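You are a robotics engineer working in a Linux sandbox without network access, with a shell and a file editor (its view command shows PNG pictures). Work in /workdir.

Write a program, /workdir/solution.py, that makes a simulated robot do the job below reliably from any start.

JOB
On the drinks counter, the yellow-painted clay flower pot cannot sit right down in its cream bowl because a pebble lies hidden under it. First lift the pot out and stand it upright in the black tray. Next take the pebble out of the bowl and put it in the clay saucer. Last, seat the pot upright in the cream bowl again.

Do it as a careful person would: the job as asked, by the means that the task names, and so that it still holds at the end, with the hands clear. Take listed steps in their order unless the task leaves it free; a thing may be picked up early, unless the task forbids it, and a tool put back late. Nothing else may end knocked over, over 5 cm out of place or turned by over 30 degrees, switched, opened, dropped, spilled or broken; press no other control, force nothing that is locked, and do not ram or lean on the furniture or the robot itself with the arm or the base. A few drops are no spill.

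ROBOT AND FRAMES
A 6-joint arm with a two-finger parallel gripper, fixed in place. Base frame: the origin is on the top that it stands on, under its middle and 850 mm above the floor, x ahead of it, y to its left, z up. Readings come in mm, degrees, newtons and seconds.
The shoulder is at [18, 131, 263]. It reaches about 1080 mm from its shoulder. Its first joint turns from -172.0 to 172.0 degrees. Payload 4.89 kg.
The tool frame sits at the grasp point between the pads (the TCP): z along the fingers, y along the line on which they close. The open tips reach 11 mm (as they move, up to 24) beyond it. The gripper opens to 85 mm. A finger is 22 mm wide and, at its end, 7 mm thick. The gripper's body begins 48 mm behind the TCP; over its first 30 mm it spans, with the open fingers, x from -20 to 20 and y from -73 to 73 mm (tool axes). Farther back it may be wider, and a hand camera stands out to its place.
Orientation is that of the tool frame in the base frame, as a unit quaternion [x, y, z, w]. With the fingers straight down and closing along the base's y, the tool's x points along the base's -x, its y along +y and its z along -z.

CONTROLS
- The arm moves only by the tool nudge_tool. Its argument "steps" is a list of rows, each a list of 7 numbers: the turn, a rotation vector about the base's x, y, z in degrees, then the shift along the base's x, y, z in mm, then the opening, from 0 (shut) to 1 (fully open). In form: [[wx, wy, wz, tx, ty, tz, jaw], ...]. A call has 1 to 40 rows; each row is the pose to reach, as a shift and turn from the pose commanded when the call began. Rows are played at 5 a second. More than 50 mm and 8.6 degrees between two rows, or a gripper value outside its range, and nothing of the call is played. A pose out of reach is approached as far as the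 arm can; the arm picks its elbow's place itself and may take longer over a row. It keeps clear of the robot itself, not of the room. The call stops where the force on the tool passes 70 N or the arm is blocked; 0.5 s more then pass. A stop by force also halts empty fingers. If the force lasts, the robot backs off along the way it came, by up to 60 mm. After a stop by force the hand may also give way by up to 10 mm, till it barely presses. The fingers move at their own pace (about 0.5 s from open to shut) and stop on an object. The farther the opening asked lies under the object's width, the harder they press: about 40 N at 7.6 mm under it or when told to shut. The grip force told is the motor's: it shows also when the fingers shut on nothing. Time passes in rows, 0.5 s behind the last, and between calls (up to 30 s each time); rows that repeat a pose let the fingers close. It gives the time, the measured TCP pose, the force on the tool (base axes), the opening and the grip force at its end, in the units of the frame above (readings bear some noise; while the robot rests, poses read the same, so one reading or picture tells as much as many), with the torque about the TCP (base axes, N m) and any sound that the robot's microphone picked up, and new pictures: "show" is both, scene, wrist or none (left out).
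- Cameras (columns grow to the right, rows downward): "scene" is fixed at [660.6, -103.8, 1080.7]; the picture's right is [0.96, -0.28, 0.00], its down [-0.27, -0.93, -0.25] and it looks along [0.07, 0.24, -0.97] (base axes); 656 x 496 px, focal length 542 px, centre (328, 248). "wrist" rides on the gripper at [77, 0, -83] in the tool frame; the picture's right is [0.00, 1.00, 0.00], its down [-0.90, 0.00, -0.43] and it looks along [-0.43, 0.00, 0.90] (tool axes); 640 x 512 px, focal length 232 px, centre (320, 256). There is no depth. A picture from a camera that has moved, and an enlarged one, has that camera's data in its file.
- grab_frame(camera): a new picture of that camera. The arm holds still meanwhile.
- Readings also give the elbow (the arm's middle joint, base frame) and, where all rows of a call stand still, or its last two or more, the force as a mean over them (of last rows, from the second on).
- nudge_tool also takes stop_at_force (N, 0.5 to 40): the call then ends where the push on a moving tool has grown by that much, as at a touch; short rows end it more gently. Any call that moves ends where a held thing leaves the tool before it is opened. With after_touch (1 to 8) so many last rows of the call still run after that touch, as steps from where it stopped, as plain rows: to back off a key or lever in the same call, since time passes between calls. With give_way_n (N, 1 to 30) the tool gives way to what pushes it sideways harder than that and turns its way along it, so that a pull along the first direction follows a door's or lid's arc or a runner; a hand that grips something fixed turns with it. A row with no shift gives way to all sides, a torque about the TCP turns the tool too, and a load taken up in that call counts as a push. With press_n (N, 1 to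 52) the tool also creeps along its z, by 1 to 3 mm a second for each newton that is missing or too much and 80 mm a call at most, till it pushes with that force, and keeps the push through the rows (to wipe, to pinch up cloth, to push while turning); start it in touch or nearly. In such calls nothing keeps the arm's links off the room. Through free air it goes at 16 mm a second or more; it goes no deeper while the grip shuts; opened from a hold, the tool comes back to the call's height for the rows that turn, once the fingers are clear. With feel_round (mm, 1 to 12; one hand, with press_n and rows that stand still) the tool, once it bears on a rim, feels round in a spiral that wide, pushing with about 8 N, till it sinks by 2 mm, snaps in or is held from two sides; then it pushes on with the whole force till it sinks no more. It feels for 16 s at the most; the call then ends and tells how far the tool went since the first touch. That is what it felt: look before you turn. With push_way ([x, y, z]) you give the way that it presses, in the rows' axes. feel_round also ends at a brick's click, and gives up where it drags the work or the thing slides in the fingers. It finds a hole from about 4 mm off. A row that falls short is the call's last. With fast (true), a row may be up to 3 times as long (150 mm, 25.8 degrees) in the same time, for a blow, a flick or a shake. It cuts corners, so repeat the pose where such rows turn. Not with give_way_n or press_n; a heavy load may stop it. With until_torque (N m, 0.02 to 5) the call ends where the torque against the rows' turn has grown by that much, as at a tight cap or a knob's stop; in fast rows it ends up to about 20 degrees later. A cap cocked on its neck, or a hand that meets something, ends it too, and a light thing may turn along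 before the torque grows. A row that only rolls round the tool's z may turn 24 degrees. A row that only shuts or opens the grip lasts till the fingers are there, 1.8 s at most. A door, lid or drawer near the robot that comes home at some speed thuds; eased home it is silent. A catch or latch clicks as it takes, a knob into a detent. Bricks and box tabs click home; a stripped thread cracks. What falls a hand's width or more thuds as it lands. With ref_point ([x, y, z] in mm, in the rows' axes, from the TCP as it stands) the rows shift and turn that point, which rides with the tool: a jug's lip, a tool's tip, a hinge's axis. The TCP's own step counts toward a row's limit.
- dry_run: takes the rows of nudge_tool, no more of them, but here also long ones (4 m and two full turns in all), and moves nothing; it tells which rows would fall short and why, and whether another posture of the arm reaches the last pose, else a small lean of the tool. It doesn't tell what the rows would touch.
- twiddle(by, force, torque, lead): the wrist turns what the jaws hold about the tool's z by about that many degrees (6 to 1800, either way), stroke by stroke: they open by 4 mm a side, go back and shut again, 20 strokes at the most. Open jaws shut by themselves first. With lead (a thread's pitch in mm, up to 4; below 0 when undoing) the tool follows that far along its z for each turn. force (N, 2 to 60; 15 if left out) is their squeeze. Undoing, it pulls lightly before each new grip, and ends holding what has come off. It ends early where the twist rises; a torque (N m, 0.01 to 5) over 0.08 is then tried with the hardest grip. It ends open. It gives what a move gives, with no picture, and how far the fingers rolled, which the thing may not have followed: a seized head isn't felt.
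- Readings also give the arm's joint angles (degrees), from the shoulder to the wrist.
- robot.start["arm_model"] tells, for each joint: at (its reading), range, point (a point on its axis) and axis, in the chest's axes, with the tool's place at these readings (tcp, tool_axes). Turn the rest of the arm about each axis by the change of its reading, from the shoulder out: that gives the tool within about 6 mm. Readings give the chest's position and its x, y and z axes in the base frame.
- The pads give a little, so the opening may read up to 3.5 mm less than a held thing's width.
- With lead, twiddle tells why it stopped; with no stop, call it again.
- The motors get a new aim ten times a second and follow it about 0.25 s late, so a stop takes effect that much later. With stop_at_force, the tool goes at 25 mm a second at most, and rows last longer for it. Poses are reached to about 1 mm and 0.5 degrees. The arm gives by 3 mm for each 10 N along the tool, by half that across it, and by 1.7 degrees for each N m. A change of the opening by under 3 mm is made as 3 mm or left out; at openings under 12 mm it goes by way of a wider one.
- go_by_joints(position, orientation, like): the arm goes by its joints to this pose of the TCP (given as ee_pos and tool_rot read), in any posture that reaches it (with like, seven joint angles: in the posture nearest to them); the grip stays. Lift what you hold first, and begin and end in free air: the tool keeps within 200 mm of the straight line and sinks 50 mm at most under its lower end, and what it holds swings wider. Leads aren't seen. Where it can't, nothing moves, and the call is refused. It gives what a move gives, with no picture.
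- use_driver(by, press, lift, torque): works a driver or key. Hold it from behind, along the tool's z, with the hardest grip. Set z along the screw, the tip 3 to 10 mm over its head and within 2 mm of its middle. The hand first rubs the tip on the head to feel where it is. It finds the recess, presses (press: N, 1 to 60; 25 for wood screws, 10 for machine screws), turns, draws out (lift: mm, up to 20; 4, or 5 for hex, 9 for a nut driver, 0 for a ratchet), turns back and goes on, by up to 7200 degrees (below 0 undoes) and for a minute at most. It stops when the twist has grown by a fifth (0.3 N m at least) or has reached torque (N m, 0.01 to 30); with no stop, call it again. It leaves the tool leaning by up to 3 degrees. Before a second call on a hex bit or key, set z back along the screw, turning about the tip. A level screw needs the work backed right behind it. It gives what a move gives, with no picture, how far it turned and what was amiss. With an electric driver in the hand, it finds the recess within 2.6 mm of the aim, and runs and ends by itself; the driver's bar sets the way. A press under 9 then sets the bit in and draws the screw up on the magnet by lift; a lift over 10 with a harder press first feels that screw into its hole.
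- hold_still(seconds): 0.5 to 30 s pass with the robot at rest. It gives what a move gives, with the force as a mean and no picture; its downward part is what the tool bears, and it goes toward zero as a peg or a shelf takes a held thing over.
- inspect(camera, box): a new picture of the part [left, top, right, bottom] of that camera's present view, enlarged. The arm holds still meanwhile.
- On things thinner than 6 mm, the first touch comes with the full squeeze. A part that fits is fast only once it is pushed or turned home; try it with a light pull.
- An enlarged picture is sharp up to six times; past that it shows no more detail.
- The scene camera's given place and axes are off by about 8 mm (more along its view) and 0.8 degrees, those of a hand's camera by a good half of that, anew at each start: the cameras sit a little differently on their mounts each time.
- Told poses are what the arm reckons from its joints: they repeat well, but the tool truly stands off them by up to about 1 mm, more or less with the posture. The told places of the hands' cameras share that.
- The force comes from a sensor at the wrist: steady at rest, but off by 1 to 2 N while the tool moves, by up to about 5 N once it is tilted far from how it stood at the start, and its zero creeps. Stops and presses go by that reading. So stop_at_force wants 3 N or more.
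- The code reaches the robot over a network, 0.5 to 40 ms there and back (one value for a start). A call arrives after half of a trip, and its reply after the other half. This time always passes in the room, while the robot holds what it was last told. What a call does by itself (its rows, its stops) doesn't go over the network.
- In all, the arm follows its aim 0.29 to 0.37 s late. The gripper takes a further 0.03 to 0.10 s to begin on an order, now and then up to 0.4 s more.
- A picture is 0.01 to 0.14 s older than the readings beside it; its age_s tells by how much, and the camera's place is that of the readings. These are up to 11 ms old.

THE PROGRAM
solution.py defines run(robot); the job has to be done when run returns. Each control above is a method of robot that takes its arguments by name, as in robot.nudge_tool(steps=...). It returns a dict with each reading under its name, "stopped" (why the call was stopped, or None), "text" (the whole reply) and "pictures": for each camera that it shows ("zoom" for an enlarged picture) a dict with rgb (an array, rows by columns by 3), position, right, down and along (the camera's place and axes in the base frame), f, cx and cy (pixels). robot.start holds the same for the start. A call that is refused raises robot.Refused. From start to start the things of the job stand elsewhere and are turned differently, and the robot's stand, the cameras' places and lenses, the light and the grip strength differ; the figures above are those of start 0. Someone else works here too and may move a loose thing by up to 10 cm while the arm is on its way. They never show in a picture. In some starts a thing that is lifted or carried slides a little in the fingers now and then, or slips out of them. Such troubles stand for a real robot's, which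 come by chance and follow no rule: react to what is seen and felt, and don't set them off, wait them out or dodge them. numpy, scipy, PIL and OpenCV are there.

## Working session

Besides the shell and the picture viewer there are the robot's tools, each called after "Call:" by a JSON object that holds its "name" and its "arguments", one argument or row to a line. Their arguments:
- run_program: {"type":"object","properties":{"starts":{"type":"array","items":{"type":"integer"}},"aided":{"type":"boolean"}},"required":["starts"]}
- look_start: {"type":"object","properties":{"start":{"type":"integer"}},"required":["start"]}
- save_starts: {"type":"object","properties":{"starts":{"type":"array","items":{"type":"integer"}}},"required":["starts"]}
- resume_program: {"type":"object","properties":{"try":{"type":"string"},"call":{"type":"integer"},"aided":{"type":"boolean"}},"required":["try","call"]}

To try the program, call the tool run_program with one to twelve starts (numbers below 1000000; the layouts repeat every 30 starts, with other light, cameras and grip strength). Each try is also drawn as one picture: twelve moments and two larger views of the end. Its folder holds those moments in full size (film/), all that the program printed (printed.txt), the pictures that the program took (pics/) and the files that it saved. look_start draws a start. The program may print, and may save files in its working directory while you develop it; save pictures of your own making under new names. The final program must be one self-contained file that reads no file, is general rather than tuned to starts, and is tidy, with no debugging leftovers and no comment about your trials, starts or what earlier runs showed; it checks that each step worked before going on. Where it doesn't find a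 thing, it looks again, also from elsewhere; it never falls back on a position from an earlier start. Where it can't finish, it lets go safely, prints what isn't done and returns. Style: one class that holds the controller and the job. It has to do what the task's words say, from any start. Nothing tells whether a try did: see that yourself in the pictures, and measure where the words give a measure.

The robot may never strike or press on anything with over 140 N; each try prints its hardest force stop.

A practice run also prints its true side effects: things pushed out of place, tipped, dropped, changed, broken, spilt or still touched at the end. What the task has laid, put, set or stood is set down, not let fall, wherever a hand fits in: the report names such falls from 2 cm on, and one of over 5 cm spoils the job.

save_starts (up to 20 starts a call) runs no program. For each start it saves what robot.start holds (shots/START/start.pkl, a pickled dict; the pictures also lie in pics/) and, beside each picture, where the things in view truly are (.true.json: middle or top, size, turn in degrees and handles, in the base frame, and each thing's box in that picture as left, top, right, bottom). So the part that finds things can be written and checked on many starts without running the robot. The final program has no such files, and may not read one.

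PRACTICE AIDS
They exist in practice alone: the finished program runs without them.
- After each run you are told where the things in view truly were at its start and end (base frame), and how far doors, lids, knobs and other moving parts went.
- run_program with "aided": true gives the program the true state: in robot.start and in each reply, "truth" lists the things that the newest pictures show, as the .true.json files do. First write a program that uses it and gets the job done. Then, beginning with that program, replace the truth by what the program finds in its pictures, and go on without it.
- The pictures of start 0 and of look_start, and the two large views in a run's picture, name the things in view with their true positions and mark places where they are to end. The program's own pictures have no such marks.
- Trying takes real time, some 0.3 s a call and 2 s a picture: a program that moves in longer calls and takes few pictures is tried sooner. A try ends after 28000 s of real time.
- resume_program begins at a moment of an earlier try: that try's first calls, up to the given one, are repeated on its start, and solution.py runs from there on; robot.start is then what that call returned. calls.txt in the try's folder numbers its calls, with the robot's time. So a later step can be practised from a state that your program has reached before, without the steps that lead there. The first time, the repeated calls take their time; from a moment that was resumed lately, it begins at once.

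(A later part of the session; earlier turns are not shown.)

```bash
cd /workdir && cat src/p3.py src/p4.py
```

```text
    # ---------------------------------------------------------------- the arm's shape

    def read_arm_model(self, start):
        """Link lengths and joint ranges, from the arm's model."""
        model = start["arm_model"]
        point, axis = np.array(model["point"]), np.array(model["axis"])
        side = axis[1]
        self.shoulder = np.array(start["chest position"]) + point[0]
        self.upper_arm = norm(np.cross(point[3] - point[1], side))
        self.forearm = norm(np.cross(point[4] - point[3], side))
        self.wrist_side = (point[5] - point[0]) @ side
        self.forearm_side = (point[4] - point[0]) @ side
        self.wrist_ahead = abs((point[6] - point[5]) @ axis[5])
        self.hand_length = (np.array(model["tcp"]) - point[5]) @ axis[6]
        self.ranges = np.array(model["range"])[[0, 1, 3, 4, 5, 6]]

    def arm_spheres(self, pose):
        """Spheres that cover the hand and arm at a tool pose (or arrays of poses), and joints.

        Gives centres, radii and the six joint angles; an elbow angle under zero tells by
        how many mm the pose is out of reach.
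        """
        position, rotation = pose
        x, z = rotation[..., 0], rotation[..., 2]
        wrist = position - self.hand_length * z
        offset = wrist - self.shoulder
        aside = np.clip(self.wrist_side / norm(flat(offset)), -1, 1)
        pan = np.arctan2(offset[..., 1], offset[..., 0]) - np.arcsin(aside)
        ahead = np.stack([np.cos(pan), np.sin(pan), 0 * pan], axis=-1)
        side = np.cross(UP, ahead)
        link = unit(np.cross(z, side))
        knuckle = wrist - self.wrist_ahead * link

        def dot(a, b):
            return (a * b).sum(axis=-1)

        out, up = dot(knuckle - self.shoulder, ahead), knuckle[..., 2] - self.shoulder[2]
        a, b, span = self.upper_arm, self.forearm, np.hypot(out, up)
        bend = np.arccos(np.clip((span ** 2 - a * a - b * b) / (2 * a * b), -1, 1))
        lift = np.arctan2(out, up) - np.arctan2(b * np.sin(bend), a + b * np.cos(bend))
        joints = np.degrees(np.stack([
            pan, lift, bend, lift + bend + np.arctan2(link[..., 2], dot(link, ahead)),
            np.arccos(np.clip(dot(z, side), -1, 1)),
            np.arctan2(-dot(np.cross(link, x), z), -dot(link, x))], axis=-1))
        joints[..., 2] -= np.maximum(span - a - b, 0)

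        elbow = (self.shoulder + self.forearm_side * side
                 + a * (np.sin(lift)[..., None] * ahead + np.cos(lift)[..., None] * UP))
        forearm_end = knuckle - (self.wrist_side - self.forearm_side) * side
        spheres = [(position + rotation @ np.array(centre, float), radius) for centre, radius in (
            ((0, 42, -50), 22), ((0, -42, -50), 22), ((0, 45, -82), 26), ((0, -45, -82), 26),
            ((0, 0, -85), 32), ((80, 0, -101), 24), ((-44, 0, -103), 24))]
        for first, last, radius, count in (
                (position - 135 * z, wrist - 25 * z, 42, 5),
                (wrist, knuckle - 15 * link, 44, 4),
                (knuckle, forearm_end - 22 * side, 44, 5),
                (forearm_end, elbow, 44, 10)):
            spheres += [(first + k * (last - first), radius) for k in np.linspace(0, 1, count)]
        return (np.stack([centre for centre, _ in spheres], axis=-2),
                np.array([radius for _, radius in spheres], float), joints)

    @staticmethod
    def tip_length(gap):
        """How far the finger tips reach beyond the TCP at this opening."""
        return 24 - 13 * (gap / FULL_GAP) ** 3

    def finger_parts(self):
        """Corners of blocks that cover the fingers and palm, in the tool frame."""
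        half, tip = self.gap / 2, self.tip_length(self.gap)
        blocks = [[(12, half - 1, tip + 1), (12, half + 13, tip), (12, half - 1, tip - 40),
                   (14, half + 20, tip - 40)],
                  [(19, half - 2, tip - 38), (14, half + 32, tip - 45), (20, 5, -78), (20, 73, -78)],
                  [(20, 0, -48), (20, 30, -48), (26, 0, -80), (26, 45, -80)]]
        return [[(sx * x, sy * y, z) for x, y, z in block for sx in (-1, 1)]
                for block in blocks for sy in (-1, 1)]

    def strain(self, poses, room=40.0, tips=False):
        """A cost for tool poses: it grows as the arm nears things or a joint nears its end.

        With tips, the finger tips and what they hold have to keep clear as well.
        """
        centres, radii, joints = self.arm_spheres(poses)
        if tips:
            half = self.gap / 2 + 7
            points = [(0, half, 12), (0, -half, 12)]
            if self.holding:
                points = np.vstack([points, place(self.in_hand, BODIES[self.holding][::2])])
            points = poses[0][:, None] + np.array(points, float) @ poses[1].transpose(0, 2, 1)
            centres = np.concatenate([centres, points], axis=1)
            radii = np.r_[radii, 14, 14, np.full(points.shape[1] - 2, -10)]
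        clear = centres[..., 2] - COUNTER
        others = [place(pose, BODIES[name]) for name, pose in self.things.items()
                  if name != self.holding]
        if others:
            clear = np.minimum(clear, cKDTree(np.vstack(others)).query(centres)[0])
        clear = np.sort(clear - radii, axis=-1)[..., :3]
        slack = np.minimum(joints - self.ranges[:, 0], self.ranges[:, 1] - joints)
        tight = np.maximum([10, 6, 14, 10, 10, 8] - slack, 0)
        return (0.015 * (np.maximum(room - clear, 0) ** 2).sum(axis=-1)
                + 5 * np.maximum(8 - clear, 0).sum(axis=-1)
                + (0.4 * tight ** 2 + 100 * np.maximum(5 - slack, 0)).sum(axis=-1))

    def best_pose(self, positions, rotations, preference, room=40.0):
        """The index of the least strained of these tool poses."""
        return int(np.argmin(self.strain((positions, rotations), room) + preference))

    def hand_turns(self, point, yaw, lean, roll=0.0):
        """Tool orientations at a point; arrays of degrees give an array of them.

        At zero the fingers point down and the camera is on the robot's side. yaw turns
        the hand about the vertical, lean tips it toward its camera (below zero: away from
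        it), roll turns it about its own axis.
        """
        out = point - self.shoulder
        heading = np.degrees(np.arctan2(out[1], out[0]))
        angles = np.stack(np.broadcast_arrays(heading + yaw, 180 - lean, roll), axis=-1)
        return Rotation.from_euler("ZYZ", angles, degrees=True).as_matrix()

    def viewpoint(self, point, distance, yaw=0.0, lean=0.0):
        """A tool pose from which the wrist camera sees a point, near this yaw and lean."""
        yaws, leans, extra = np.array(list(itertools.product(
            range(-150, 151, 15), range(-40, 41, 10), (0, 40, 90)))).T
        rotations = self.hand_turns(point, yaws, leans)
        seen_at = CAMERA_PLACE + (distance + extra[:, None]) * CAMERA_AXIS
        positions = point - np.einsum("nij,nj->ni", rotations, seen_at)
        cost = self.strain((positions, rotations), tips=True)
        k = np.argmin(cost + 0.1 * np.abs(yaws - yaw) + 0.2 * np.abs(leans - lean) + 0.1 * extra)
        return positions[k], rotations[k]

    # ---------------------------------------------------------------- looking for things

    def find(self, name):
        """Look for a thing all over the counter, from other places if it is not in sight."""
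        if self.measure(name, *self.look("scene"), anywhere=True):
            return
        anchor = next((self.things[k][0] for k in (name, "bowl", "pot", "saucer", "tray")
                       if k in self.things), self.shoulder + [600, 0, 0])
        out = unit(flat(anchor - self.shoulder))
        for distance, aside in ((None, 0), (450, 200), (800, 0), (400, 0)):
            point = flat(anchor) if distance is None else (
                flat(self.shoulder) + distance * out + aside * np.cross(UP, out))
            self.travel(self.viewpoint(point + UP * COUNTER, 420))
            if any(self.measure(name, view, anywhere=True) for view in self.look("wrist", "scene")):
                return
        raise Setback(f"the {name} is not to be seen")

    def examine(self, name, distance, yaw=0.0, lean=0.0):
        """Bring the wrist camera over a thing and measure it there; gives the view."""
        if name not in self.things:
            self.find(name)
        for _ in range(4):
            expected = self.things[name][0]
            self.travel(self.viewpoint(expected, distance, yaw, lean))
            view, = self.look("wrist")
            if not self.measure(name, view):
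                self.find(name)
            elif norm(self.things[name][0] - expected) < 45:
                return view
        raise Setback(f"the {name} cannot be measured")

    def survey(self):
        """Find the things, and the cameras' mounting errors from three views of the pot."""
        scene, = self.look("scene")
        for name in ("pot", "saucer", "tray"):
            self.measure(name, scene, anywhere=True)
        self.measure_kettle([scene])
        views = [self.examine("pot", 240, yaw, lean) for yaw, lean in ((-80, 0), (80, -20), (0, 10))]
        views += self.look("scene")
        wrist_errors = self.fit_pot(views[:3], calibrate=True)["wrist"]
        self.camera_errors["wrist"] = wrist_errors
        if self.measure("saucer", scene, anywhere=True):
            pass
        self.calibrated = True
        self.measure_kettle(views + [scene])

    def fit_pot(self, views, calibrate=False):
        """The pot's place and lean from several views, which all have to agree."""
        centre = self.things["pot"][0]
        guesses = [self.things["pot"], (centre, np.eye(3))]
        guesses += [(centre, turn(lean)) for lean in ring(20, 0, 4)]
        for guess in guesses:
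            pose, errors, seen, agreed = self.fit("pot", views, guess, [15, 15, 10, 15, 15, 0],
                                                  (20, 12, 6, 4, 3), calibrate)
            if seen > 0.4 and agreed > 0.85 and norm(errors["wrist"][:3]) < 14:
                self.things["pot"] = pose
                return errors
        raise Setback("the views of the pot do not agree")

    # ---------------------------------------------------------------- the pot

    def pot_foot(self):
        return place(self.things["pot"], -UP * POT_HEIGHT)

    def pot_lean(self):
        return angle(self.things["pot"][1][:, 2], UP)

    def pot_rests_in(self, name):
        """Look whether the pot stands upright, right down in the tray or the bowl."""
        views = [self.examine("pot", 220, yaw, lean) for yaw, lean in ((-60, 0), (0, 10))]
        self.fit_pot(views)
        if not any(self.measure(name, view) for view in views):
            return False
        foot = place(invert(self.things[name]), self.pot_foot())
        height = self.pot_foot()[2]
        if name == "tray":
            inside = np.all(np.abs(foot[:2]) < np.array(TRAY_HALF) - POT_FOOT)
            return inside and self.pot_lean() < 5 and height < TRAY_FLOOR + 7
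        return norm(foot[:2]) < 8 and self.pot_lean() < 5 and height < POT_SEAT + 6

    def rim_grips(self):
        """Tool poses that pinch the pot's rim, all round it and with the camera either side."""
        centre, axis = self.things["pot"][0], self.things["pot"][1][:, 2]
        outward = np.tile(ring(1, 0, 36) @ swing(UP, axis).T, (2, 1))
        z = -unit(axis + np.tan(np.radians(WALL_FLARE)) * outward)
        y = unit(np.cross(np.cross(z, outward), z)) * np.repeat([[1], [-1]], 36, axis=0)
        return (centre + WALL_RADIUS * outward + GRIP_DEPTH * z,
                np.stack([np.cross(y, z), y, z], axis=-1))

    def pick_pot(self):
        positions, rotations = self.rim_grips()
        centre = self.things["pot"][0]
        left = np.cross(UP, unit(flat(centre - self.shoulder)))
        preference = (0.05 * norm(turn_between(self.hand_turns(centre, 0, 0), rotations))
                      - 0.03 * (positions - centre) @ left)
        k = self.best_pose(positions, rotations, preference)
        self.set_gap(46)
        for back in (45, 45, 45, 0):
            grip = positions[k], rotations[k]
            if back:
                self.travel(shifted(grip, -back * grip[1][:, 2]))
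            elif self.move(grip, 5, touch=6):
                raise Setback("the fingers met the pot's rim")
            before = self.things["pot"]
            pose, _, seen, agreed = self.fit("pot", self.look("wrist"), before, [4, 4, 3, 3, 3, 0])
            if seen < 0.4 or agreed < 0.8 or norm(pose[0] - before[0]) > 12:
                raise Setback("the pot is not where it was")
            self.things["pot"] = pose
            positions, rotations = self.rim_grips()
            if back and norm(pose[0] - before[0]) < 4:
                if self.move((positions[k], rotations[k]), 5, touch=6):
                    raise Setback("the fingers met the pot's rim")
                break
        self.set_gap(0)
        if not EMPTY_GAP["pot"] < self.gap < 16:
            self.set_gap(46)
            raise Setback("the fingers missed the pot's rim")
        self.holding, self.in_hand = "pot", compose(invert(self.pose), self.things["pot"])
        self.move(shifted(self.pose, UP * 20), 8)
        self.measure_held_pot(*self.look("wrist"))

    def hand_for_pot(self, foot, yaws=(0,)):
        """The tool pose that holds the pot upright with the middle of its foot at a point."""
        rotation = self.things["pot"][1]
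        rotation = swing(rotation[:, 2], UP) @ rotation
        poses = [compose((foot + UP * POT_HEIGHT, turn(UP * yaw) @ rotation), invert(self.in_hand))
                 for yaw in yaws]
        positions, rotations = (np.array(part) for part in zip(*poses))
        return poses[self.best_pose(positions, rotations, 0.1 * np.abs(yaws))]

    def measure_with_pot(self, name):
        """Measure the held pot and, past it, the tray or bowl; tells how far that has moved."""
        before = self.things[name][0]
        view, = self.look("wrist")
        self.measure_held_pot(view)
        if not self.measure(name, view) and not self.measure(name, *self.look("scene")):
            raise Setback(f"the {name} is not to be seen under the pot")
        return norm(self.things[name][0] - before)

    def put_pot(self, name):
        floor, top = (TRAY_FLOOR, TRAY_TOP) if name == "tray" else (POT_SEAT, BOWL_TOP)
        foot = self.pot_foot()
        in_bowl = "bowl" not in self.things or norm(flat(foot - self.things["bowl"][0])) < 120
        clear = (BOWL_TOP if in_bowl else TRAY_TOP) + 14
        self.move(self.hand_for_pot(flat(foot) + UP * max(clear, foot[2])), 14)
        for _ in range(4):
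            spot = flat(self.things[name][0])
            self.travel(self.hand_for_pot(spot + UP * (top + 14), np.arange(-90, 91, 15)))
            if self.measure_with_pot(name) < 10:
                break
        spot = flat(self.things[name][0])
        self.move(self.hand_for_pot(spot + UP * (top + 14)), 8)
        if self.move(self.hand_for_pot(spot + UP * (floor + 10)), 5, touch=5):
            raise Setback(f"the pot met the {name}'s wall")
        self.measure_with_pot(name)
        spot = flat(self.things[name][0])
        self.move(self.hand_for_pot(spot + UP * (floor + 8)), 4)
        self.set_down(self.hand_for_pot(spot + UP * floor))
        self.release(36, 60)

    # ---------------------------------------------------------------- setting down

    def set_down(self, target, tolerance=7.0):
        """Lower the held thing until it touches, which has to be about at the target."""
        for _ in range(3):
            height = self.pose[0][2]
            touched = self.move(shifted(target, -UP * 12), 1.5, touch=3.5)
            if touched and self.pose[0][2] < target[0][2] + tolerance:
                return
            if not touched or height - self.pose[0][2] < 1:
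                break
        raise Setback(f"the {self.holding} did not touch down where it should")

    def release(self, gap, back):
        """Open the fingers and draw them out along their length."""
        self.holding = None
        self.set_gap(gap)
        self.move(shifted(self.pose, -back * self.pose[1][:, 2]), 15)

    # ---------------------------------------------------------------- the pebble

    def pebble_in_saucer(self):
        """Look whether the pebble lies in the saucer."""
        if "pebble" not in self.things:
            self.examine("bowl", 200, 90, -10)
            self.things["pebble"] = shifted(self.things["bowl"], UP * (HEIGHTS["pebble"] - BOWL_TOP))
        view = self.examine("pebble", 190, 90, -10)
        self.measure("bowl", view)
        if norm(flat(self.things["pebble"][0] - self.things["saucer"][0])) > 180:
            return False
        return (self.measure("saucer", view)
                and norm(flat(self.things["pebble"][0] - self.things["saucer"][0])) < 35)

    def pebble_grip(self):
        """The tool pose that takes the pebble across its width."""
        centre, axes = self.things["pebble"]
        half_turn, lean, tip = np.array(list(itertools.product(
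            (0, 180), range(-25, 26, 5), range(-20, 21, 5)))).T
        rotations = axes @ Rotation.from_euler(
            "ZYX", np.c_[half_turn, 180 - lean, tip], degrees=True).as_matrix()
        positions = centre - rotations[:, :, 2] * (self.tip_length(45) - 8.5)
        toward_saucer = self.hand_turns(self.things["saucer"][0], 140, -30)
        preference = (0.02 * (lean + 5) ** 2 + 0.06 * tip ** 2
                      + 0.02 * norm(turn_between(toward_saucer, rotations)))
        k = self.best_pose(positions, rotations, preference, room=15)
        return positions[k], rotations[k]

    def pick_pebble(self):
        self.set_gap(54)
        for _ in range(3):
            before = self.things["pebble"][0]
            self.travel(shifted(self.pebble_grip(), UP * 65))
            if not self.measure("pebble", *self.look("wrist")):
                raise Setback("the pebble is not where it was")
            if norm(self.things["pebble"][0] - before) < 8:
                break
        grip = self.pebble_grip()
        self.move(shifted(grip, UP * 55), 10)
        self.move(shifted(grip, UP * 10), 5, touch=5)
        self.move(grip, 1.5, touch=3.5)
        if self.pose[0][2] > grip[0][2] + 5:
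            raise Setback("the fingers did not get down beside the pebble")
        self.set_gap(PEBBLE_SQUEEZE)
        if not 22 < self.gap < 52:
            self.set_gap(54)
            raise Setback("the fingers missed the pebble")
        self.holding, self.in_hand = "pebble", compose(invert(self.pose), self.things["pebble"])
        self.move(shifted(self.pose, UP * 72), 12)

    def hand_for_pebble(self):
        """The tool pose that lays the pebble in the saucer.

        The saucer may be at the limit of reach, so the hand leans outward with its camera
        on top, and may put the pebble a little short of the middle.
        """
        centre = flat(self.things["saucer"][0])
        yaw, lean, roll, short = np.array(list(itertools.product(
            range(100, 200, 5), range(-56, -19, 3), (-12, 0, 12), range(0, 25, 4)))).T
        rotations = self.hand_turns(centre, yaw, lean, roll)
        held = rotations @ self.in_hand[1]
        half_height = norm(held[:, 2] * PEBBLE_HALF)
        inward = unit(flat(self.shoulder - centre) + 300 * np.cross(UP, unit(centre)))
        positions = (centre + short[:, None] * inward + UP * (SAUCER_FLOOR + half_height[:, None])
                     - rotations @ self.in_hand[0])
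        preference = 0.035 * short ** 2 + 0.5 * half_height + 0.2 * np.abs(roll) + 0.02 * np.abs(yaw - 130)
        k = self.best_pose(positions, rotations, preference)
        return positions[k], rotations[k]

    def put_pebble(self):
        if not self.measure("saucer", *self.look("scene")):
            pass
        for _ in range(4):
            before = self.things["saucer"][0]
            self.travel(shifted(self.hand_for_pebble(), UP * 60))
            if not any(self.measure("saucer", view) for view in self.look("wrist", "scene")):
                raise Setback("the saucer is not to be seen")
            if norm(self.things["saucer"][0] - before) < 8:
                break
        target = self.hand_for_pebble()
        self.move(shifted(target, UP * 40), 12)
        self.move(shifted(target, UP * 10), 5, touch=5)
        self.set_down(target, 12)
        self.holding = None
        self.set_gap(56)
        self.move(shifted(self.pose, UP * 60 - 20 * flat(self.pose[1][:, 2])), 15)

    # ---------------------------------------------------------------- the job

    def back_off(self):
        """After a setback: an empty hand opens and rises, to look afresh."""
        if not self.holding:
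            self.set_gap(max(self.gap, 40))
            if self.pose[0][2] < 220:
                self.move(shifted(self.pose, -30 * self.pose[1][:, 2] + UP * 40), 15)

    def achieve(self, done, pick, put):
        """Pick and put until a look shows the step done."""
        for _ in range(4):
            try:
                if not self.calibrated:
                    self.survey()
                if not self.holding:
                    if done():
                        return True
                    pick()
                put()
            except Setback as setback:
                print("Setback:", setback)
                self.back_off()
        return False

    def run(self):
        steps = [
            ("stand the pot in the tray",
             lambda: self.pot_rests_in("tray"), self.pick_pot, lambda: self.put_pot("tray")),
            ("put the pebble in the saucer",
             self.pebble_in_saucer, self.pick_pebble, self.put_pebble),
            ("seat the pot in the bowl",
             lambda: self.pot_rests_in("bowl"), self.pick_pot, lambda: self.put_pot("bowl")),
        ]
        for k, (_, *step) in enumerate(steps):
            if not self.achieve(*step):
                print("Not done:", "; ".join(text for text, *_ in steps[k:]))
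                return
        print("Done: the pebble lies in the saucer and the pot sits upright in the bowl.")


def run(robot):
    Job(robot).run()
```

```bash
cd /workdir && cat dbg.py vw.py t1.py t5.py col.py mont.py; ls runs runs/007*; cat runs/007*/log.txt
```

```text
import pickle as _pk, traceback as _tb, time as _tm
class _Proxy:
    def __init__(s, robot):
        s.r=robot; s.start=robot.start; s.Refused=robot.Refused; s.n=0; s.log=open('log.txt','w'); s.rec=open('rec.pkl','wb'); s.T={}
        s.keep(robot.start); s.job=None
    def P(s,*a): print(*a,file=s.log,flush=True)
    def keep(s,r):
        for t in r.get('truth',[]) or []: s.T[t['name'].split()[-1]]=t
    def __getattr__(s,name):
        def f(**k):
            r=getattr(s.r,name)(**k); s.n+=1; s.keep(r)
            who='>'.join(x.name for x in _tb.extract_stack() if x.name not in ('f','g','run','<module>','_run_code','_run_module_as_main','achieve','<lambda>','note','<genexpr>'))
            J=s.job
            _pk.dump(dict(n=s.n,name=name,who=who,args=k,reply={a:b for a,b in r.items() if a not in('pictures','text')},things=dict(J.things),errors=dict(J.camera_errors),holding=J.holding,in_hand=J.in_hand,T=dict(s.T)),s.rec); s.rec.flush()
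            if name!='grab_frame':
                extra=[l for l in r['text'].split('\n') if l.split(':')[0] not in ('clock','ee_pos','tool_rot','contact_force','moment','finger_gap','gripper_force','joint angles','elbow','chest position','chest axes',"joints allow a turn about the tool's z of")]
                s.P(s.n,who,r.get('clock'),r.get('ee_pos'),'F',r.get('contact_force'),'gap',r.get('finger_gap'),r.get('gripper_force'),'q',[round(r['joint angles'][i]) for i in (3,6)] if 'joint angles' in r else '',[e[:90] for e in extra] or '')
            return r
        return f
def run(robot):
    np.set_printoptions(precision=1,suppress=True,linewidth=200)
    p=_Proxy(robot); J=Job(p); p.job=J
    def err(name):
        if name not in J.things: return ''
        pos,R=J.things[name]; t=p.T.get({'kettle':'base'}.get(name,name)); c=place(J.things[name],[0,0,-53.5]) if name=='pot' else pos
        o=f'{c}'
        if name=='pot': o+=f' lean {angle(R[:,2],UP):.1f}'
        if name in('tray','pebble','kettle'): o+=f' yaw {np.degrees(np.arctan2(R[1,0],R[0,0])):.0f}'
        if t: o+=f" ERR {(c-t['centre'])[:3 if name in ('pot','pebble') else 2]} tilt {t['tilt']} yaw {t['yaw']}"
        return o
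    def wrap(fn,name=None):
        old=getattr(J,fn)
        def g(*a,**k):
            J._last=[]
            r=old(*a,**k); n=name or a[0]
            cam=[x['camera'][0] for x in a if isinstance(x,dict)]
            p.P(f'   [{p.n}]',fn,n,*cam,r if isinstance(r,bool) else '',err(n),*J._last[-4:], J.in_hand[0] if fn=='measure_held_pot' else '', (r['wrist'] if fn=='fit_pot' and k else '')); return r
        setattr(J,fn,g)
    oldfit=J.fit; olds=J.search; J._last=[]
    def g(*a,**k):
        r=oldfit(*a,**k); J._last.append(f's{r[2]:.2f}a{r[3]:.2f}'); return r
    J.fit=g
    def g(*a,**k):
        r=olds(*a,**k); J._last.append('ev'+','.join(f'{x[0]:.2f}' for x in r)); return r
    J.search=g
    wrap('measure'); wrap('measure_held_pot','pot'); wrap('fit_pot','pot'); wrap('measure_kettle','kettle')
    import builtins
    globals()['print']=lambda *a,**k: (builtins.print(*a,**k), None if 'file' in k else p.P('!!',*a))
    Job.run.__globals__['print']=globals()['print']
    J.run()
import glob,cv2,sys
from mont import mont
run=glob.glob('runs/'+sys.argv[1]+'*')[0]
cols=int(sys.argv[2]); sc=float(sys.argv[3])
ims=[]
for a in sys.argv[4:]:
    for f in sorted(glob.glob(f'{run}/pics/{a}*.png')):
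        im=cv2.resize(cv2.imread(f),None,fx=sc,fy=sc,interpolation=cv2.INTER_AREA); cv2.putText(im,f.split('/')[-1][:-4],(4,16),0,0.55,(0,255,255),2); ims.append(im)
cv2.imwrite('my/a.jpg',mont(ims,cols),[1,90])
import pickle,json,time,types,numpy as np,cv2
from core import *
from mont import mont
np.set_printoptions(precision=1,suppress=True,linewidth=200)
def job(s):
    d=pickle.load(open(f'shots/{s}/start.pkl','rb'))
    J=Job(types.SimpleNamespace(start=d))
    T={t['name'].split()[-1]:t for t in json.load(open(f'shots/{s}/pics/000_scene.true.json'))['things']}
    return J,d,T
def grid(z,step):
    x,y=np.meshgrid(np.arange(100,1250,step),np.arange(-900,500,step)); return np.c_[x.ravel(),y.ravel(),np.full(x.size,z)]
if __name__=='__main__':
  for s in range(0,40):
    J,d,T=job(s); t=time.time()
    v=J.make_view('scene',d['pictures']['scene'])
    q=J.arm_spheres(J.pose)[2]; dq=np.abs(q-np.array(d['joint angles'])[[0,1,3,4,5,6]]).max()
    out=[]
    for n,z,rots in (('pot',150,[np.eye(3)]),('saucer',50,[np.eye(3)]),('tray',55,[turn([0,0,a]) for a in range(0,180,10)])):
        f=J.search(n,v,grid(z,8),rots,9)
        if not f: out.append(n+' none'); continue
        p,e,se,ag=J.fit(n,[v],f[0][1],[20,20,8,10,10,0] if n=='pot' else [20,20,3,0,0,15*(n=='tray')])
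        out.append(f"{n} {[round(a[0],2) for a in f]} e{norm(flat(p[0]-T[n]['centre'])):.0f} {se:.2f} {ag:.2f}")
    print(s,f'{dq:.1f}',' | '.join(out),f'{time.time()-t:.1f}s')
from t4 import *
def pic(f):
    c=json.load(open(f+'.json')); c={k:np.array(v) for k,v in c.items()}; c['rgb']=cv2.imread(f+'.png')[:,:,::-1]; return c
from col import proj
ims=[]
def side(c,K,lab):
    # vertical plane through the kettle axis, square to the line of sight
    d=unit(flat(K-c['position'])); u=np.cross(d,UP)
    ss,zz=np.meshgrid(np.arange(-170,170,.75),np.arange(310,-20,-.75))
    uv=proj(c,(K+ss[...,None]*u+zz[...,None]*UP).reshape(-1,3)).reshape(*ss.shape,2).astype(np.float32)
    im=cv2.remap(np.ascontiguousarray(c['rgb'][:,:,::-1]),uv,None,1)
    P=K+kettle(); r=P-c['position']; t=((K-c['position'])@d)/(r@d); Q=c['position']+r*t[:,None]-K
    for q in Q: cv2.circle(im,(int((q@u+170)/.75),int((310-q[2])/.75)),1,(0,255,0),-1)
    return im
K9=np.array([808,-160,0.])
for f in ('runs/004_start9/pics/005_wrist','runs/005_start9/pics/025_wrist','runs/004_start9/pics/002_wrist'): ims.append(side(pic(f),K9,''))
for s in (6,23,7,3):
    J,d,T=job(s); c=d['pictures']['wrist']; ims.append(side(c,fr(s)[0],''))
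c=pickle.load(open('runs/006_start9/out.pkl','rb'))[4][1]; ims.append(side(c,K9,''))
cv2.imwrite('my/a.jpg',mont(ims,4),[1,90])
import pickle,json,numpy as np,cv2
def proj(c,P):
    d=np.atleast_2d(P)-c['position']; z=d@c['along']
    return np.c_[c['cx']+c['f']*(d@c['right'])/z,c['cy']+c['f']*(d@c['down'])/z]
def feat(rgb):
    L=np.log(cv2.GaussianBlur(rgb.astype(np.float32),(0,0),1)+4)
    return np.dstack([L[...,0]+L[...,2]-2*L[...,1],L[...,0]-L[...,2],L[...,1]])
np.set_printoptions(precision=2,suppress=True,linewidth=200)
if __name__=='__main__':
  A=[]
  for s in range(40):
    d=pickle.load(open(f'shots/{s}/start.pkl','rb')); c=d['pictures']['scene']
    T={t['name']:np.array(t['centre']) for t in json.load(open(f'shots/{s}/pics/000_scene.true.json'))['things']}
    F=feat(c['rgb'])
    def med(p,r0,r1):
        a=np.random.rand(400)*6.28; r=np.sqrt(np.random.rand(400)*(r1*r1-r0*r0)+r0*r0)
        uv=proj(c,p+np.c_[r*np.cos(a),r*np.sin(a),0*a]).astype(int)
        ok=(uv[:,0]>=0)&(uv[:,0]<656)&(uv[:,1]>=0)&(uv[:,1]<496)
        return np.median(F[uv[ok,1],uv[ok,0]],0)
    w=med(T['snack bowl'],120,170)
    row=[w,med(T['painted flower pot']+[-15,0,50],0,40)-w,med(T['large clay saucer'],0,40)-w,med(T['soil block tray'],0,40)-w]
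    A.append(np.concatenate(row))
  A=np.array(A); print(np.percentile(A,[0,10,50,90,100],axis=0))
import pickle,numpy as np,cv2,sys
def mont(ims,cols):
    h=max(i.shape[0] for i in ims);w=max(i.shape[1] for i in ims)
    rows=(len(ims)+cols-1)//cols
    M=np.zeros((rows*h,cols*w,3),np.uint8)
    for k,i in enumerate(ims):
        M[k//cols*h:k//cols*h+i.shape[0],k%cols*w:k%cols*w+i.shape[1]]=i
    return M
if __name__=='__main__':
  for b in range(0,36,9):
    ims=[]
    for s in range(b,b+9):
        d=pickle.load(open(f'shots/{s}/start.pkl','rb'))
        im=d['pictures']['scene']['rgb'][:,:,::-1].copy()
        cv2.putText(im,str(s),(5,25),0,0.9,(0,255,255),2)
        ims.append(im)
    cv2.imwrite(f'my/scene_{b}.jpg',mont(ims,3),[1,92])
runs:
003_start5
004_start9
005_start9
006_start9
007_start10

runs/007_start10:
calls.txt
film
film.png
log.txt
pics
printed.txt
rec.pkl
solution.py
   [1] measure pot s True [743.9  82.6  90.8] lean 20.4 ERR [ 20.9   3.6 -16.2] tilt 20 yaw -89.0 ev0.97,0.28,0.21 s1.00a1.00  
   [1] measure saucer s True [973.1 127.6  50. ] ERR [22.1  6.6] tilt 0 yaw 80.0 ev0.97,0.50,0.28 s1.00a1.00  
   [1] measure tray s True [416.8  28.1  55. ] yaw 157 ERR [24.8  8.1] tilt 0 yaw 157.0 ev1.01,0.29,0.15 s1.00a1.00  
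   [1] measure_kettle kettle  [492.9  14.1  30. ] yaw 0 ev1.20,1.01,0.89 ev1.20,0.60  
2 survey>examine>travel>move 5.4 [727.7, 83.5, 287.4] F [-0.5, -0.4, -0.6] gap 85.3 0.1 q [81, 63] 
   [3] measure pot w True [704.4  57.4  94.5] lean 34.5 ERR [-18.6 -21.6 -12.5] tilt 20 yaw -89.0 ev1.10 s1.00a1.00  
4 survey>examine>travel>move 11.3 [724.1, 139.1, 273.8] F [-0.5, 0.1, 2.0] gap 85.3 0.1 q [75, -74] 
   [5] measure pot w True [696.2  78.   85.7] lean 20.6 ERR [-26.8  -1.  -21.3] tilt 20 yaw -89.0 ev1.10 s1.00a0.96  
6 survey>examine>travel>move 15.2 [694.4, 75.6, 280.6] F [0.4, 0.0, -1.6] gap 85.3 0.1 q [98, -13] 
   [7] measure pot w True [732.5  89.5  94.5] lean 30.2 ERR [  9.5  10.5 -12.5] tilt 20 yaw -89.0 ev1.01 s1.00a1.00  
   [8] fit_pot pot  [725.6  77.1  97.2] lean 21.0 ERR [ 2.6 -1.9 -9.8] tilt 20 yaw -89.0 s1.00a0.98  [ 2.  -0.9 -4.5  0.1 -0.1 -0. ]
   [8] measure saucer s True [973.1 127.6  50. ] ERR [22.1  6.6] tilt 0 yaw 80.0 ev0.97,0.43,0.28 s1.00a1.00  
   [8] measure_kettle kettle  [ 873.9 -198.9   30. ] yaw 165 ERR [15.9 11.1] tilt 0 yaw 180.0 ev1.57,0.98,0.96 ev2.10,0.50  
9 pot_rests_in>examine>travel>move 20.0 [713.2, 71.8, 273.3] F [-0.3, -0.4, -0.8] gap 85.3 0.1 q [86, 47] 
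   [10] measure pot w True [725.3  77.7  94.6] lean 19.6 ERR [  2.3  -1.3 -12.4] tilt 20 yaw -89.0 ev1.10,0.10 s1.00a1.00  
11 pot_rests_in>examine>travel>move 23.3 [696.9, 77.3, 272.0] F [0.3, -0.1, -1.1] gap 85.3 0.2 q [98, -13] 
   [12] measure pot w True [724.   84.2  97.7] lean 19.3 ERR [ 1.   5.2 -9.3] tilt 20 yaw -89.0 ev1.01,0.30 s1.00a0.94  
   [12] fit_pot pot  [725.   81.   99.4] lean 20.9 ERR [ 2.   2.  -7.6] tilt 20 yaw -89.0 s1.00a0.94  
   [12] measure tray w True [403.7  23.4  54.8] yaw 157 ERR [11.7  3.4] tilt 0 yaw 157.0 ev0.66,0.22,0.14 s0.58a1.00  
13 pick_pot>set_gap 25.3 [696.9, 77.3, 272.1] F [0.8, -0.5, -1.5] gap 45.9 0.2 q [98, -13] ['mean force: [0.81, -0.56, -1.45]']
14 pick_pot>travel>move 27.2 [694.2, 137.3, 181.5] F [0.4, -1.1, -1.0] gap 45.9 0.0 q [110, 1] 
16 pick_pot>move 30.1 [713.0, 135.8, 135.4] F [-0.1, -0.7, -1.1] gap 45.9 0.1 q [108, 1] 
17 pick_pot>set_gap 31.5 [712.4, 134.4, 140.6] F [-3.3, -5.3, 9.4] gap 8.2 38.2 q [108, 2] ['mean force: [-2.62, -3.86, 5.99]']
18 pick_pot>move 32.7 [712.6, 135.9, 155.6] F [0.3, -2.0, -4.2] gap 7.1 38.8 q [107, 1] 
   [19] measure_held_pot pot w  [732.9  88.4 107.2] lean 21.5 ERR [  6.9  -0.6 -11.8] tilt 21 yaw -84.0 s0.52a1.00 [ -2.  -54.3   2.7] 
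20 put_pot>move 35.5 [748.6, 149.2, 203.8] F [-0.4, 0.6, -2.5] gap 7.1 38.5 q [80, 4] 
21 put_pot>travel>move 40.1 [399.3, 77.1, 167.7] F [0.2, 0.2, -2.3] gap 7.1 38.8 q [141, -4] 
   [22] measure_held_pot pot w  [403.7  23.3 121.9] lean 0.7 ERR [  2.7  -2.7 -12.1] tilt 2 yaw -83.0 s0.52a1.00 [ -2.4 -54.7   2.6] 
   [22] measure tray w False [403.7  23.4  54.8] yaw 157 ERR [11.7  3.4] tilt 0 yaw 157.0 ev0.54,0.19,0.15 s0.50a0.71 s0.08a0.00 s0.19a0.00  
   [23] measure tray s True [416.8  27.8  55. ] yaw 157 ERR [24.8  7.8] tilt 0 yaw 157.0 ev0.43,0.23,0.19 s0.50a0.96  
24 put_pot>travel>move 41.6 [413.8, 81.9, 168.7] F [-0.3, -0.4, -2.3] gap 7.1 38.6 q [139, -2] 
   [25] measure_held_pot pot w  [417.1  28.5 122.9] lean 0.2 ERR [  2.1  -2.5 -12.1] tilt 2 yaw -83.0 s0.52a1.00 [ -2.  -54.1   2.7] 
   [25] measure tray w False [416.8  27.8  55. ] yaw 157 ERR [24.8  7.8] tilt 0 yaw 157.0 ev0.59,0.22,0.19 s0.52a0.60 s0.50a0.25 s0.12a0.00  
   [26] measure tray s True [417.3  28.4  55. ] yaw 157 ERR [25.3  8.4] tilt 0 yaw 157.0 ev0.50,0.21,0.19 s0.52a0.92  
27 put_pot>move 42.9 [413.5, 82.1, 167.7] F [-0.2, -0.6, -2.1] gap 7.1 38.5 q [139, -2] 
28 put_pot>move 44.7 [414.3, 81.6, 142.2] F [0.0, -0.2, -2.1] gap 7.1 38.6 q [140, -2] 
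   [29] measure_held_pot pot w  [418.2  26.9  95.3] lean 0.3 ERR [  3.2  -3.1 -12.7] tilt 2 yaw -83.0 s0.52a1.00 [ -2.6 -54.8   3.9] 
   [29] measure tray w False [417.3  28.4  55. ] yaw 157 ERR [25.3  8.4] tilt 0 yaw 157.0 ev0.55,0.22,0.17 s0.50a0.58 s0.42a0.25 s0.46a0.32  
   [30] measure tray s True [417.5  28.2  55. ] yaw 157 ERR [25.5  8.2] tilt 0 yaw 157.0 ev0.47,0.21,0.17 s0.56a0.93  
31 put_pot>move 46.0 [413.2, 82.1, 142.1] F [-0.4, 0.0, -3.0] gap 7.1 38.8 q [141, -2] 
32 put_pot>set_down>move 49.5 [413.2, 83.2, 122.9] F [0.3, -0.4, -2.2] gap 7.1 38.9 q [142, -2] ['stopped in row 14: the force on the tool changed by as much as was asked; the commanded po']
33 put_pot>release>set_gap 50.7 [413.2, 83.2, 122.9] F [-0.5, 0.0, 0.6] gap 36.4 0.1 q [142, -2] ['mean force: [-0.27, -0.14, 0.16]']
34 put_pot>release>move 52.9 [413.3, 94.1, 181.3] F [-0.7, 0.5, -0.1] gap 36.4 0.1 q [137, -1] 
35 pot_rests_in>examine>travel>move 56.0 [423.0, 19.8, 256.6] F [0.5, 1.5, -0.7] gap 36.4 0.1 q [132, 37] 
   [36] measure pot w True [414.5  31.3  80.3] lean 2.3 ERR [ 0.5 -1.7 -6.7] tilt 0 yaw -84.0 ev1.10,0.12 s1.00a1.00  
37 pot_rests_in>examine>travel>move 59.3 [403.5, 32.5, 260.8] F [0.6, 0.4, -1.4] gap 36.4 0.1 q [140, -26] 
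   [38] measure pot w True [415.2  33.1  79. ] lean 0.4 ERR [ 1.2  0.1 -8. ] tilt 0 yaw -84.0 ev1.10,0.16 s1.00a1.00  
   [38] fit_pot pot  [413.7  32.3  80.9] lean 1.7 ERR [-0.3 -0.7 -6.1] tilt 0 yaw -84.0 s1.00a1.00  
   [38] measure tray w True [396.8  19.3  54.8] yaw 158 ERR [ 4.8 -0.7] tilt 0 yaw 157.0 ev0.63 s0.46a0.77  
   [39] measure bowl s True [763.5  87.5  90. ] ERR [21.5  7.5] tilt 0 yaw -90.0 ev1.10,0.35,0.12 s1.00a1.00  
40 pebble_in_saucer>examine>travel>move 63.9 [759.2, 123.1, 192.8] F [-0.5, 0.4, 0.0] gap 36.4 0.0 q [81, -94] 
   [41] measure bowl w True [743.6  80.7  89.3] ERR [1.6 0.7] tilt 0 yaw -90.0 ev0.96 s0.90a1.00  
42 pebble_in_saucer>examine>travel>move 65.1 [738.8, 117.1, 137.8] F [0.0, 0.4, 0.2] gap 36.4 0.0 q [88, -95] 
   [43] measure pebble w True [746.7  85.2  45.4] yaw 91 ERR [-0.3 -1.8 -0.6] tilt 0 yaw -88.0 ev1.17,0.37,0.36 s1.00a0.98  
   [43] measure bowl w True [742.6  80.2  87.9] ERR [0.6 0.2] tilt 0 yaw -90.0 ev0.87,0.17 s0.81a1.00  
44 pick_pebble>set_gap 66.7 [738.9, 117.1, 138.1] F [0.0, 0.7, 0.4] gap 54.4 0.1 q [88, -95] ['mean force: [0.05, 0.71, 0.26]']
45 pick_pebble>travel>move 67.8 [746.8, 85.7, 124.0] F [-0.1, 0.2, 0.1] gap 54.4 0.0 q [88, -93] 
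   [46] measure pebble w True [742.2  86.7  45.5] yaw 14 ERR [-4.8 -0.3 -0.5] tilt 0 yaw -88.0 ev0.92,0.37,0.36 s1.00a0.56  
47 pick_pebble>move 76.7 [744.4, 86.7, 120.3] F [0.0, 0.3, -0.6] gap 54.4 0.1 q [84, 5] 
48 pick_pebble>move 85.3 [742.5, 85.9, 116.3] F [0.6, -0.2, -1.3] gap 54.4 0.1 q [91, 103] 
49 pick_pebble>move 90.5 [741.8, 86.3, 114.2] F [0.0, 0.3, -0.8] gap 54.4 0.0 q [94, 161] 
50 pick_pebble>move 93.2 [740.7, 86.9, 68.9] F [-0.1, 0.7, -1.1] gap 54.4 0.1 q [95, 162] 
51 pick_pebble>move 94.6 [741.3, 85.9, 68.2] F [0.1, 0.3, 3.0] gap 51.3 4.1 q [95, 162] ['stopped in row 5: the force on the tool changed by as much as was asked; the commanded pos']
!! Setback: the fingers did not get down beside the pebble
52 back_off>set_gap 95.6 [741.1, 86.0, 68.2] F [1.2, 0.0, 2.8] gap 51.3 3.3 q [95, 162] ['mean force: [1.19, 0.02, 3.09]']
53 back_off>move 97.9 [737.5, 86.1, 136.3] F [-0.1, 0.0, -1.7] gap 50.0 0.1 q [94, 162] 
54 pebble_in_saucer>examine>travel>move 106.7 [740.3, 105.9, 143.6] F [0.2, 0.5, -0.5] gap 50.0 0.1 q [88, -98] 
55 pebble_in_saucer>examine>travel>move 107.5 [739.9, 107.0, 143.7] F [-0.2, 0.9, -0.6] gap 50.0 0.0 q [88, -100] 
   [56] measure pebble w True [747.   84.6  45.4] yaw 90 ERR [-0.  -3.4 -0.6] tilt 0 yaw -89.0 ev1.03,0.38,0.37 s1.00a1.00  
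   [56] measure bowl w True [742.6  81.   87.9] ERR [0.6 1. ] tilt 0 yaw -90.0 ev0.86,0.11 s0.83a1.00  
57 pick_pebble>set_gap 109.0 [740.0, 107.1, 143.5] F [-0.1, 0.5, -1.0] gap 54.1 0.0 q [88, -100] ['mean force: [-0.04, 0.65, -0.98]']
58 pick_pebble>travel>move 110.1 [746.9, 85.9, 124.4] F [0.1, 0.2, -0.4] gap 54.1 0.0 q [88, -92] 
   [59] measure pebble w True [750.5  82.6  45.4] yaw 106 ERR [ 3.5 -5.4 -0.6] tilt 0 yaw -89.0 ev0.91,0.37,0.37 s1.00a0.79  
60 pick_pebble>move 112.4 [750.0, 82.5, 113.8] F [-0.6, 0.9, -0.5] gap 54.1 0.1 q [88, -110] 
61 pick_pebble>move 114.8 [750.4, 82.4, 69.2] F [0.0, 0.6, -0.5] gap 54.1 0.1 q [89, -110] 
62 pick_pebble>move 116.6 [750.8, 82.5, 64.5] F [0.5, 0.6, -0.8] gap 54.1 0.1 q [89, -110] ['stopped in row 6: the force on the tool changed by as much as was asked; the commanded pos']
!! Setback: the fingers did not get down beside the pebble
63 back_off>set_gap 117.7 [750.7, 82.5, 64.7] F [0.5, 0.7, -1.1] gap 54.1 0.0 q [89, -110] ['mean force: [0.59, 0.71, -0.92]']
64 back_off>move 119.9 [749.9, 82.6, 134.6] F [0.3, 0.4, -1.4] gap 54.1 0.0 q [87, -110] 
65 pebble_in_saucer>examine>travel>move 121.0 [748.7, 103.0, 144.0] F [0.2, 0.9, -0.4] gap 54.1 0.1 q [86, -99] 
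   [66] measure pebble w True [748.3  84.6  45.4] yaw 90 ERR [ 0.3 -3.4 -0.6] tilt 0 yaw -89.0 ev1.05,0.38,0.37 s1.00a1.00  
   [66] measure bowl w True [743.9  81.   87.9] ERR [0.9 1. ] tilt 0 yaw -90.0 ev0.88,0.17 s0.81a1.00  
67 pick_pebble>set_gap 122.4 [748.7, 102.8, 144.2] F [0.2, 0.5, -0.3] gap 54.1 0.1 q [86, -100] ['mean force: [0.11, 0.54, -0.37]']
68 pick_pebble>travel>move 123.5 [747.8, 85.9, 124.0] F [0.4, 0.6, 0.6] gap 54.1 0.1 q [87, -92] 
   [69] measure pebble w True [755.5  84.   45.5] yaw 124 ERR [ 7.5 -4.  -0.5] tilt 0 yaw -89.0 ev0.91,0.37,0.35 s1.00a0.54  
70 pick_pebble>move 127.3 [754.3, 83.6, 113.5] F [0.6, 0.1, -1.4] gap 54.1 0.0 q [93, -128] 
71 pick_pebble>move 129.7 [753.7, 84.5, 69.3] F [0.1, 0.4, -1.1] gap 54.1 0.0 q [94, -128] 
72 pick_pebble>move 131.5 [753.6, 84.5, 62.9] F [0.8, 0.0, -1.1] gap 54.1 0.1 q [94, -128] ['stopped in row 6: the force on the tool changed by as much as was asked; the commanded pos']
73 pick_pebble>set_gap 132.7 [753.6, 84.5, 63.2] F [0.5, 0.4, -0.3] gap 42.2 38.7 q [94, -128] ['mean force: [0.33, 0.29, -0.16]']
74 pick_pebble>move 135.2 [753.7, 84.4, 135.1] F [0.2, 0.3, -1.6] gap 42.2 38.8 q [92, -128] 
   [75] measure saucer s True [973.2 127.7  50. ] ERR [22.2  6.7] tilt 0 yaw 80.0 ev1.05 s1.00a1.00  
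76 put_pebble>travel>move 139.0 [968.5, 132.0, 134.5] F [-0.2, -0.5, -0.5] gap 42.2 38.8 q [42, -136] 
77 put_pebble>travel>move 139.8 [969.1, 132.8, 128.5] F [1.0, -0.2, -0.6] gap 42.2 38.8 q [42, -136] 
   [79] measure saucer w False [973.2 127.7  50. ] ERR [22.2  6.7] tilt 0 yaw 80.0 ev0.17,0.14,0.08 s0.23a0.00 s0.67a0.75 s0.00a0.00  
   [79] measure saucer s False [973.2 127.7  50. ] ERR [22.2  6.7] tilt 0 yaw 80.0 ev0.31,0.24,0.18 s0.25a1.00 s0.00a0.00 s0.10a0.00  
!! Setback: the saucer is not to be seen
   [80] measure saucer s False [973.2 127.7  50. ] ERR [22.2  6.7] tilt 0 yaw 80.0 ev0.31,0.24,0.18 s0.25a1.00 s0.00a0.00 s0.10a0.00  
81 put_pebble>travel>move 141.1 [969.6, 131.4, 127.5] F [0.4, -0.2, -0.4] gap 42.2 38.6 q [42, -136] 
   [83] measure saucer w False [973.2 127.7  50. ] ERR [22.2  6.7] tilt 0 yaw 80.0 ev0.17,0.16,0.08 s0.23a0.00 s0.67a0.72 s0.17a0.00  
   [83] measure saucer s False [973.2 127.7  50. ] ERR [22.2  6.7] tilt 0 yaw 80.0 ev0.28,0.25,0.17 s0.23a1.00 s0.00a0.00 s0.00a0.00  
!! Setback: the saucer is not to be seen
!! Not done: put the pebble in the saucer; seat the pot in the bowl
```

```bash
cd /workdir && ls runs/007_start10/pics | grep png | tr '\n' ' '; python3 vw.py 007 3 0.9 003 005 007 019 022 029 036 038 043; cp my/a.jpg my/b.jpg; python3 vw.py 007 3 0.9 001 046 059 069 078 079
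```

```text
000_scene.png 000_wrist.png 001_scene.png 004_wrist.png 007_wrist.png 009_wrist.png 010_scene.png 012_wrist.png 015_wrist.png 018_wrist.png 023_wrist.png 027_wrist.png 028_scene.png 030_wrist.png 031_scene.png 034_wrist.png 035_scene.png 043_wrist.png 045_wrist.png 046_scene.png 048_wrist.png 051_wrist.png 054_wrist.png 069_wrist.png 072_wrist.png 081_wrist.png 084_wrist.png 092_scene.png 095_wrist.png 096_scene.png 097_scene.png 099_wrist.png 100_scene.png 
```

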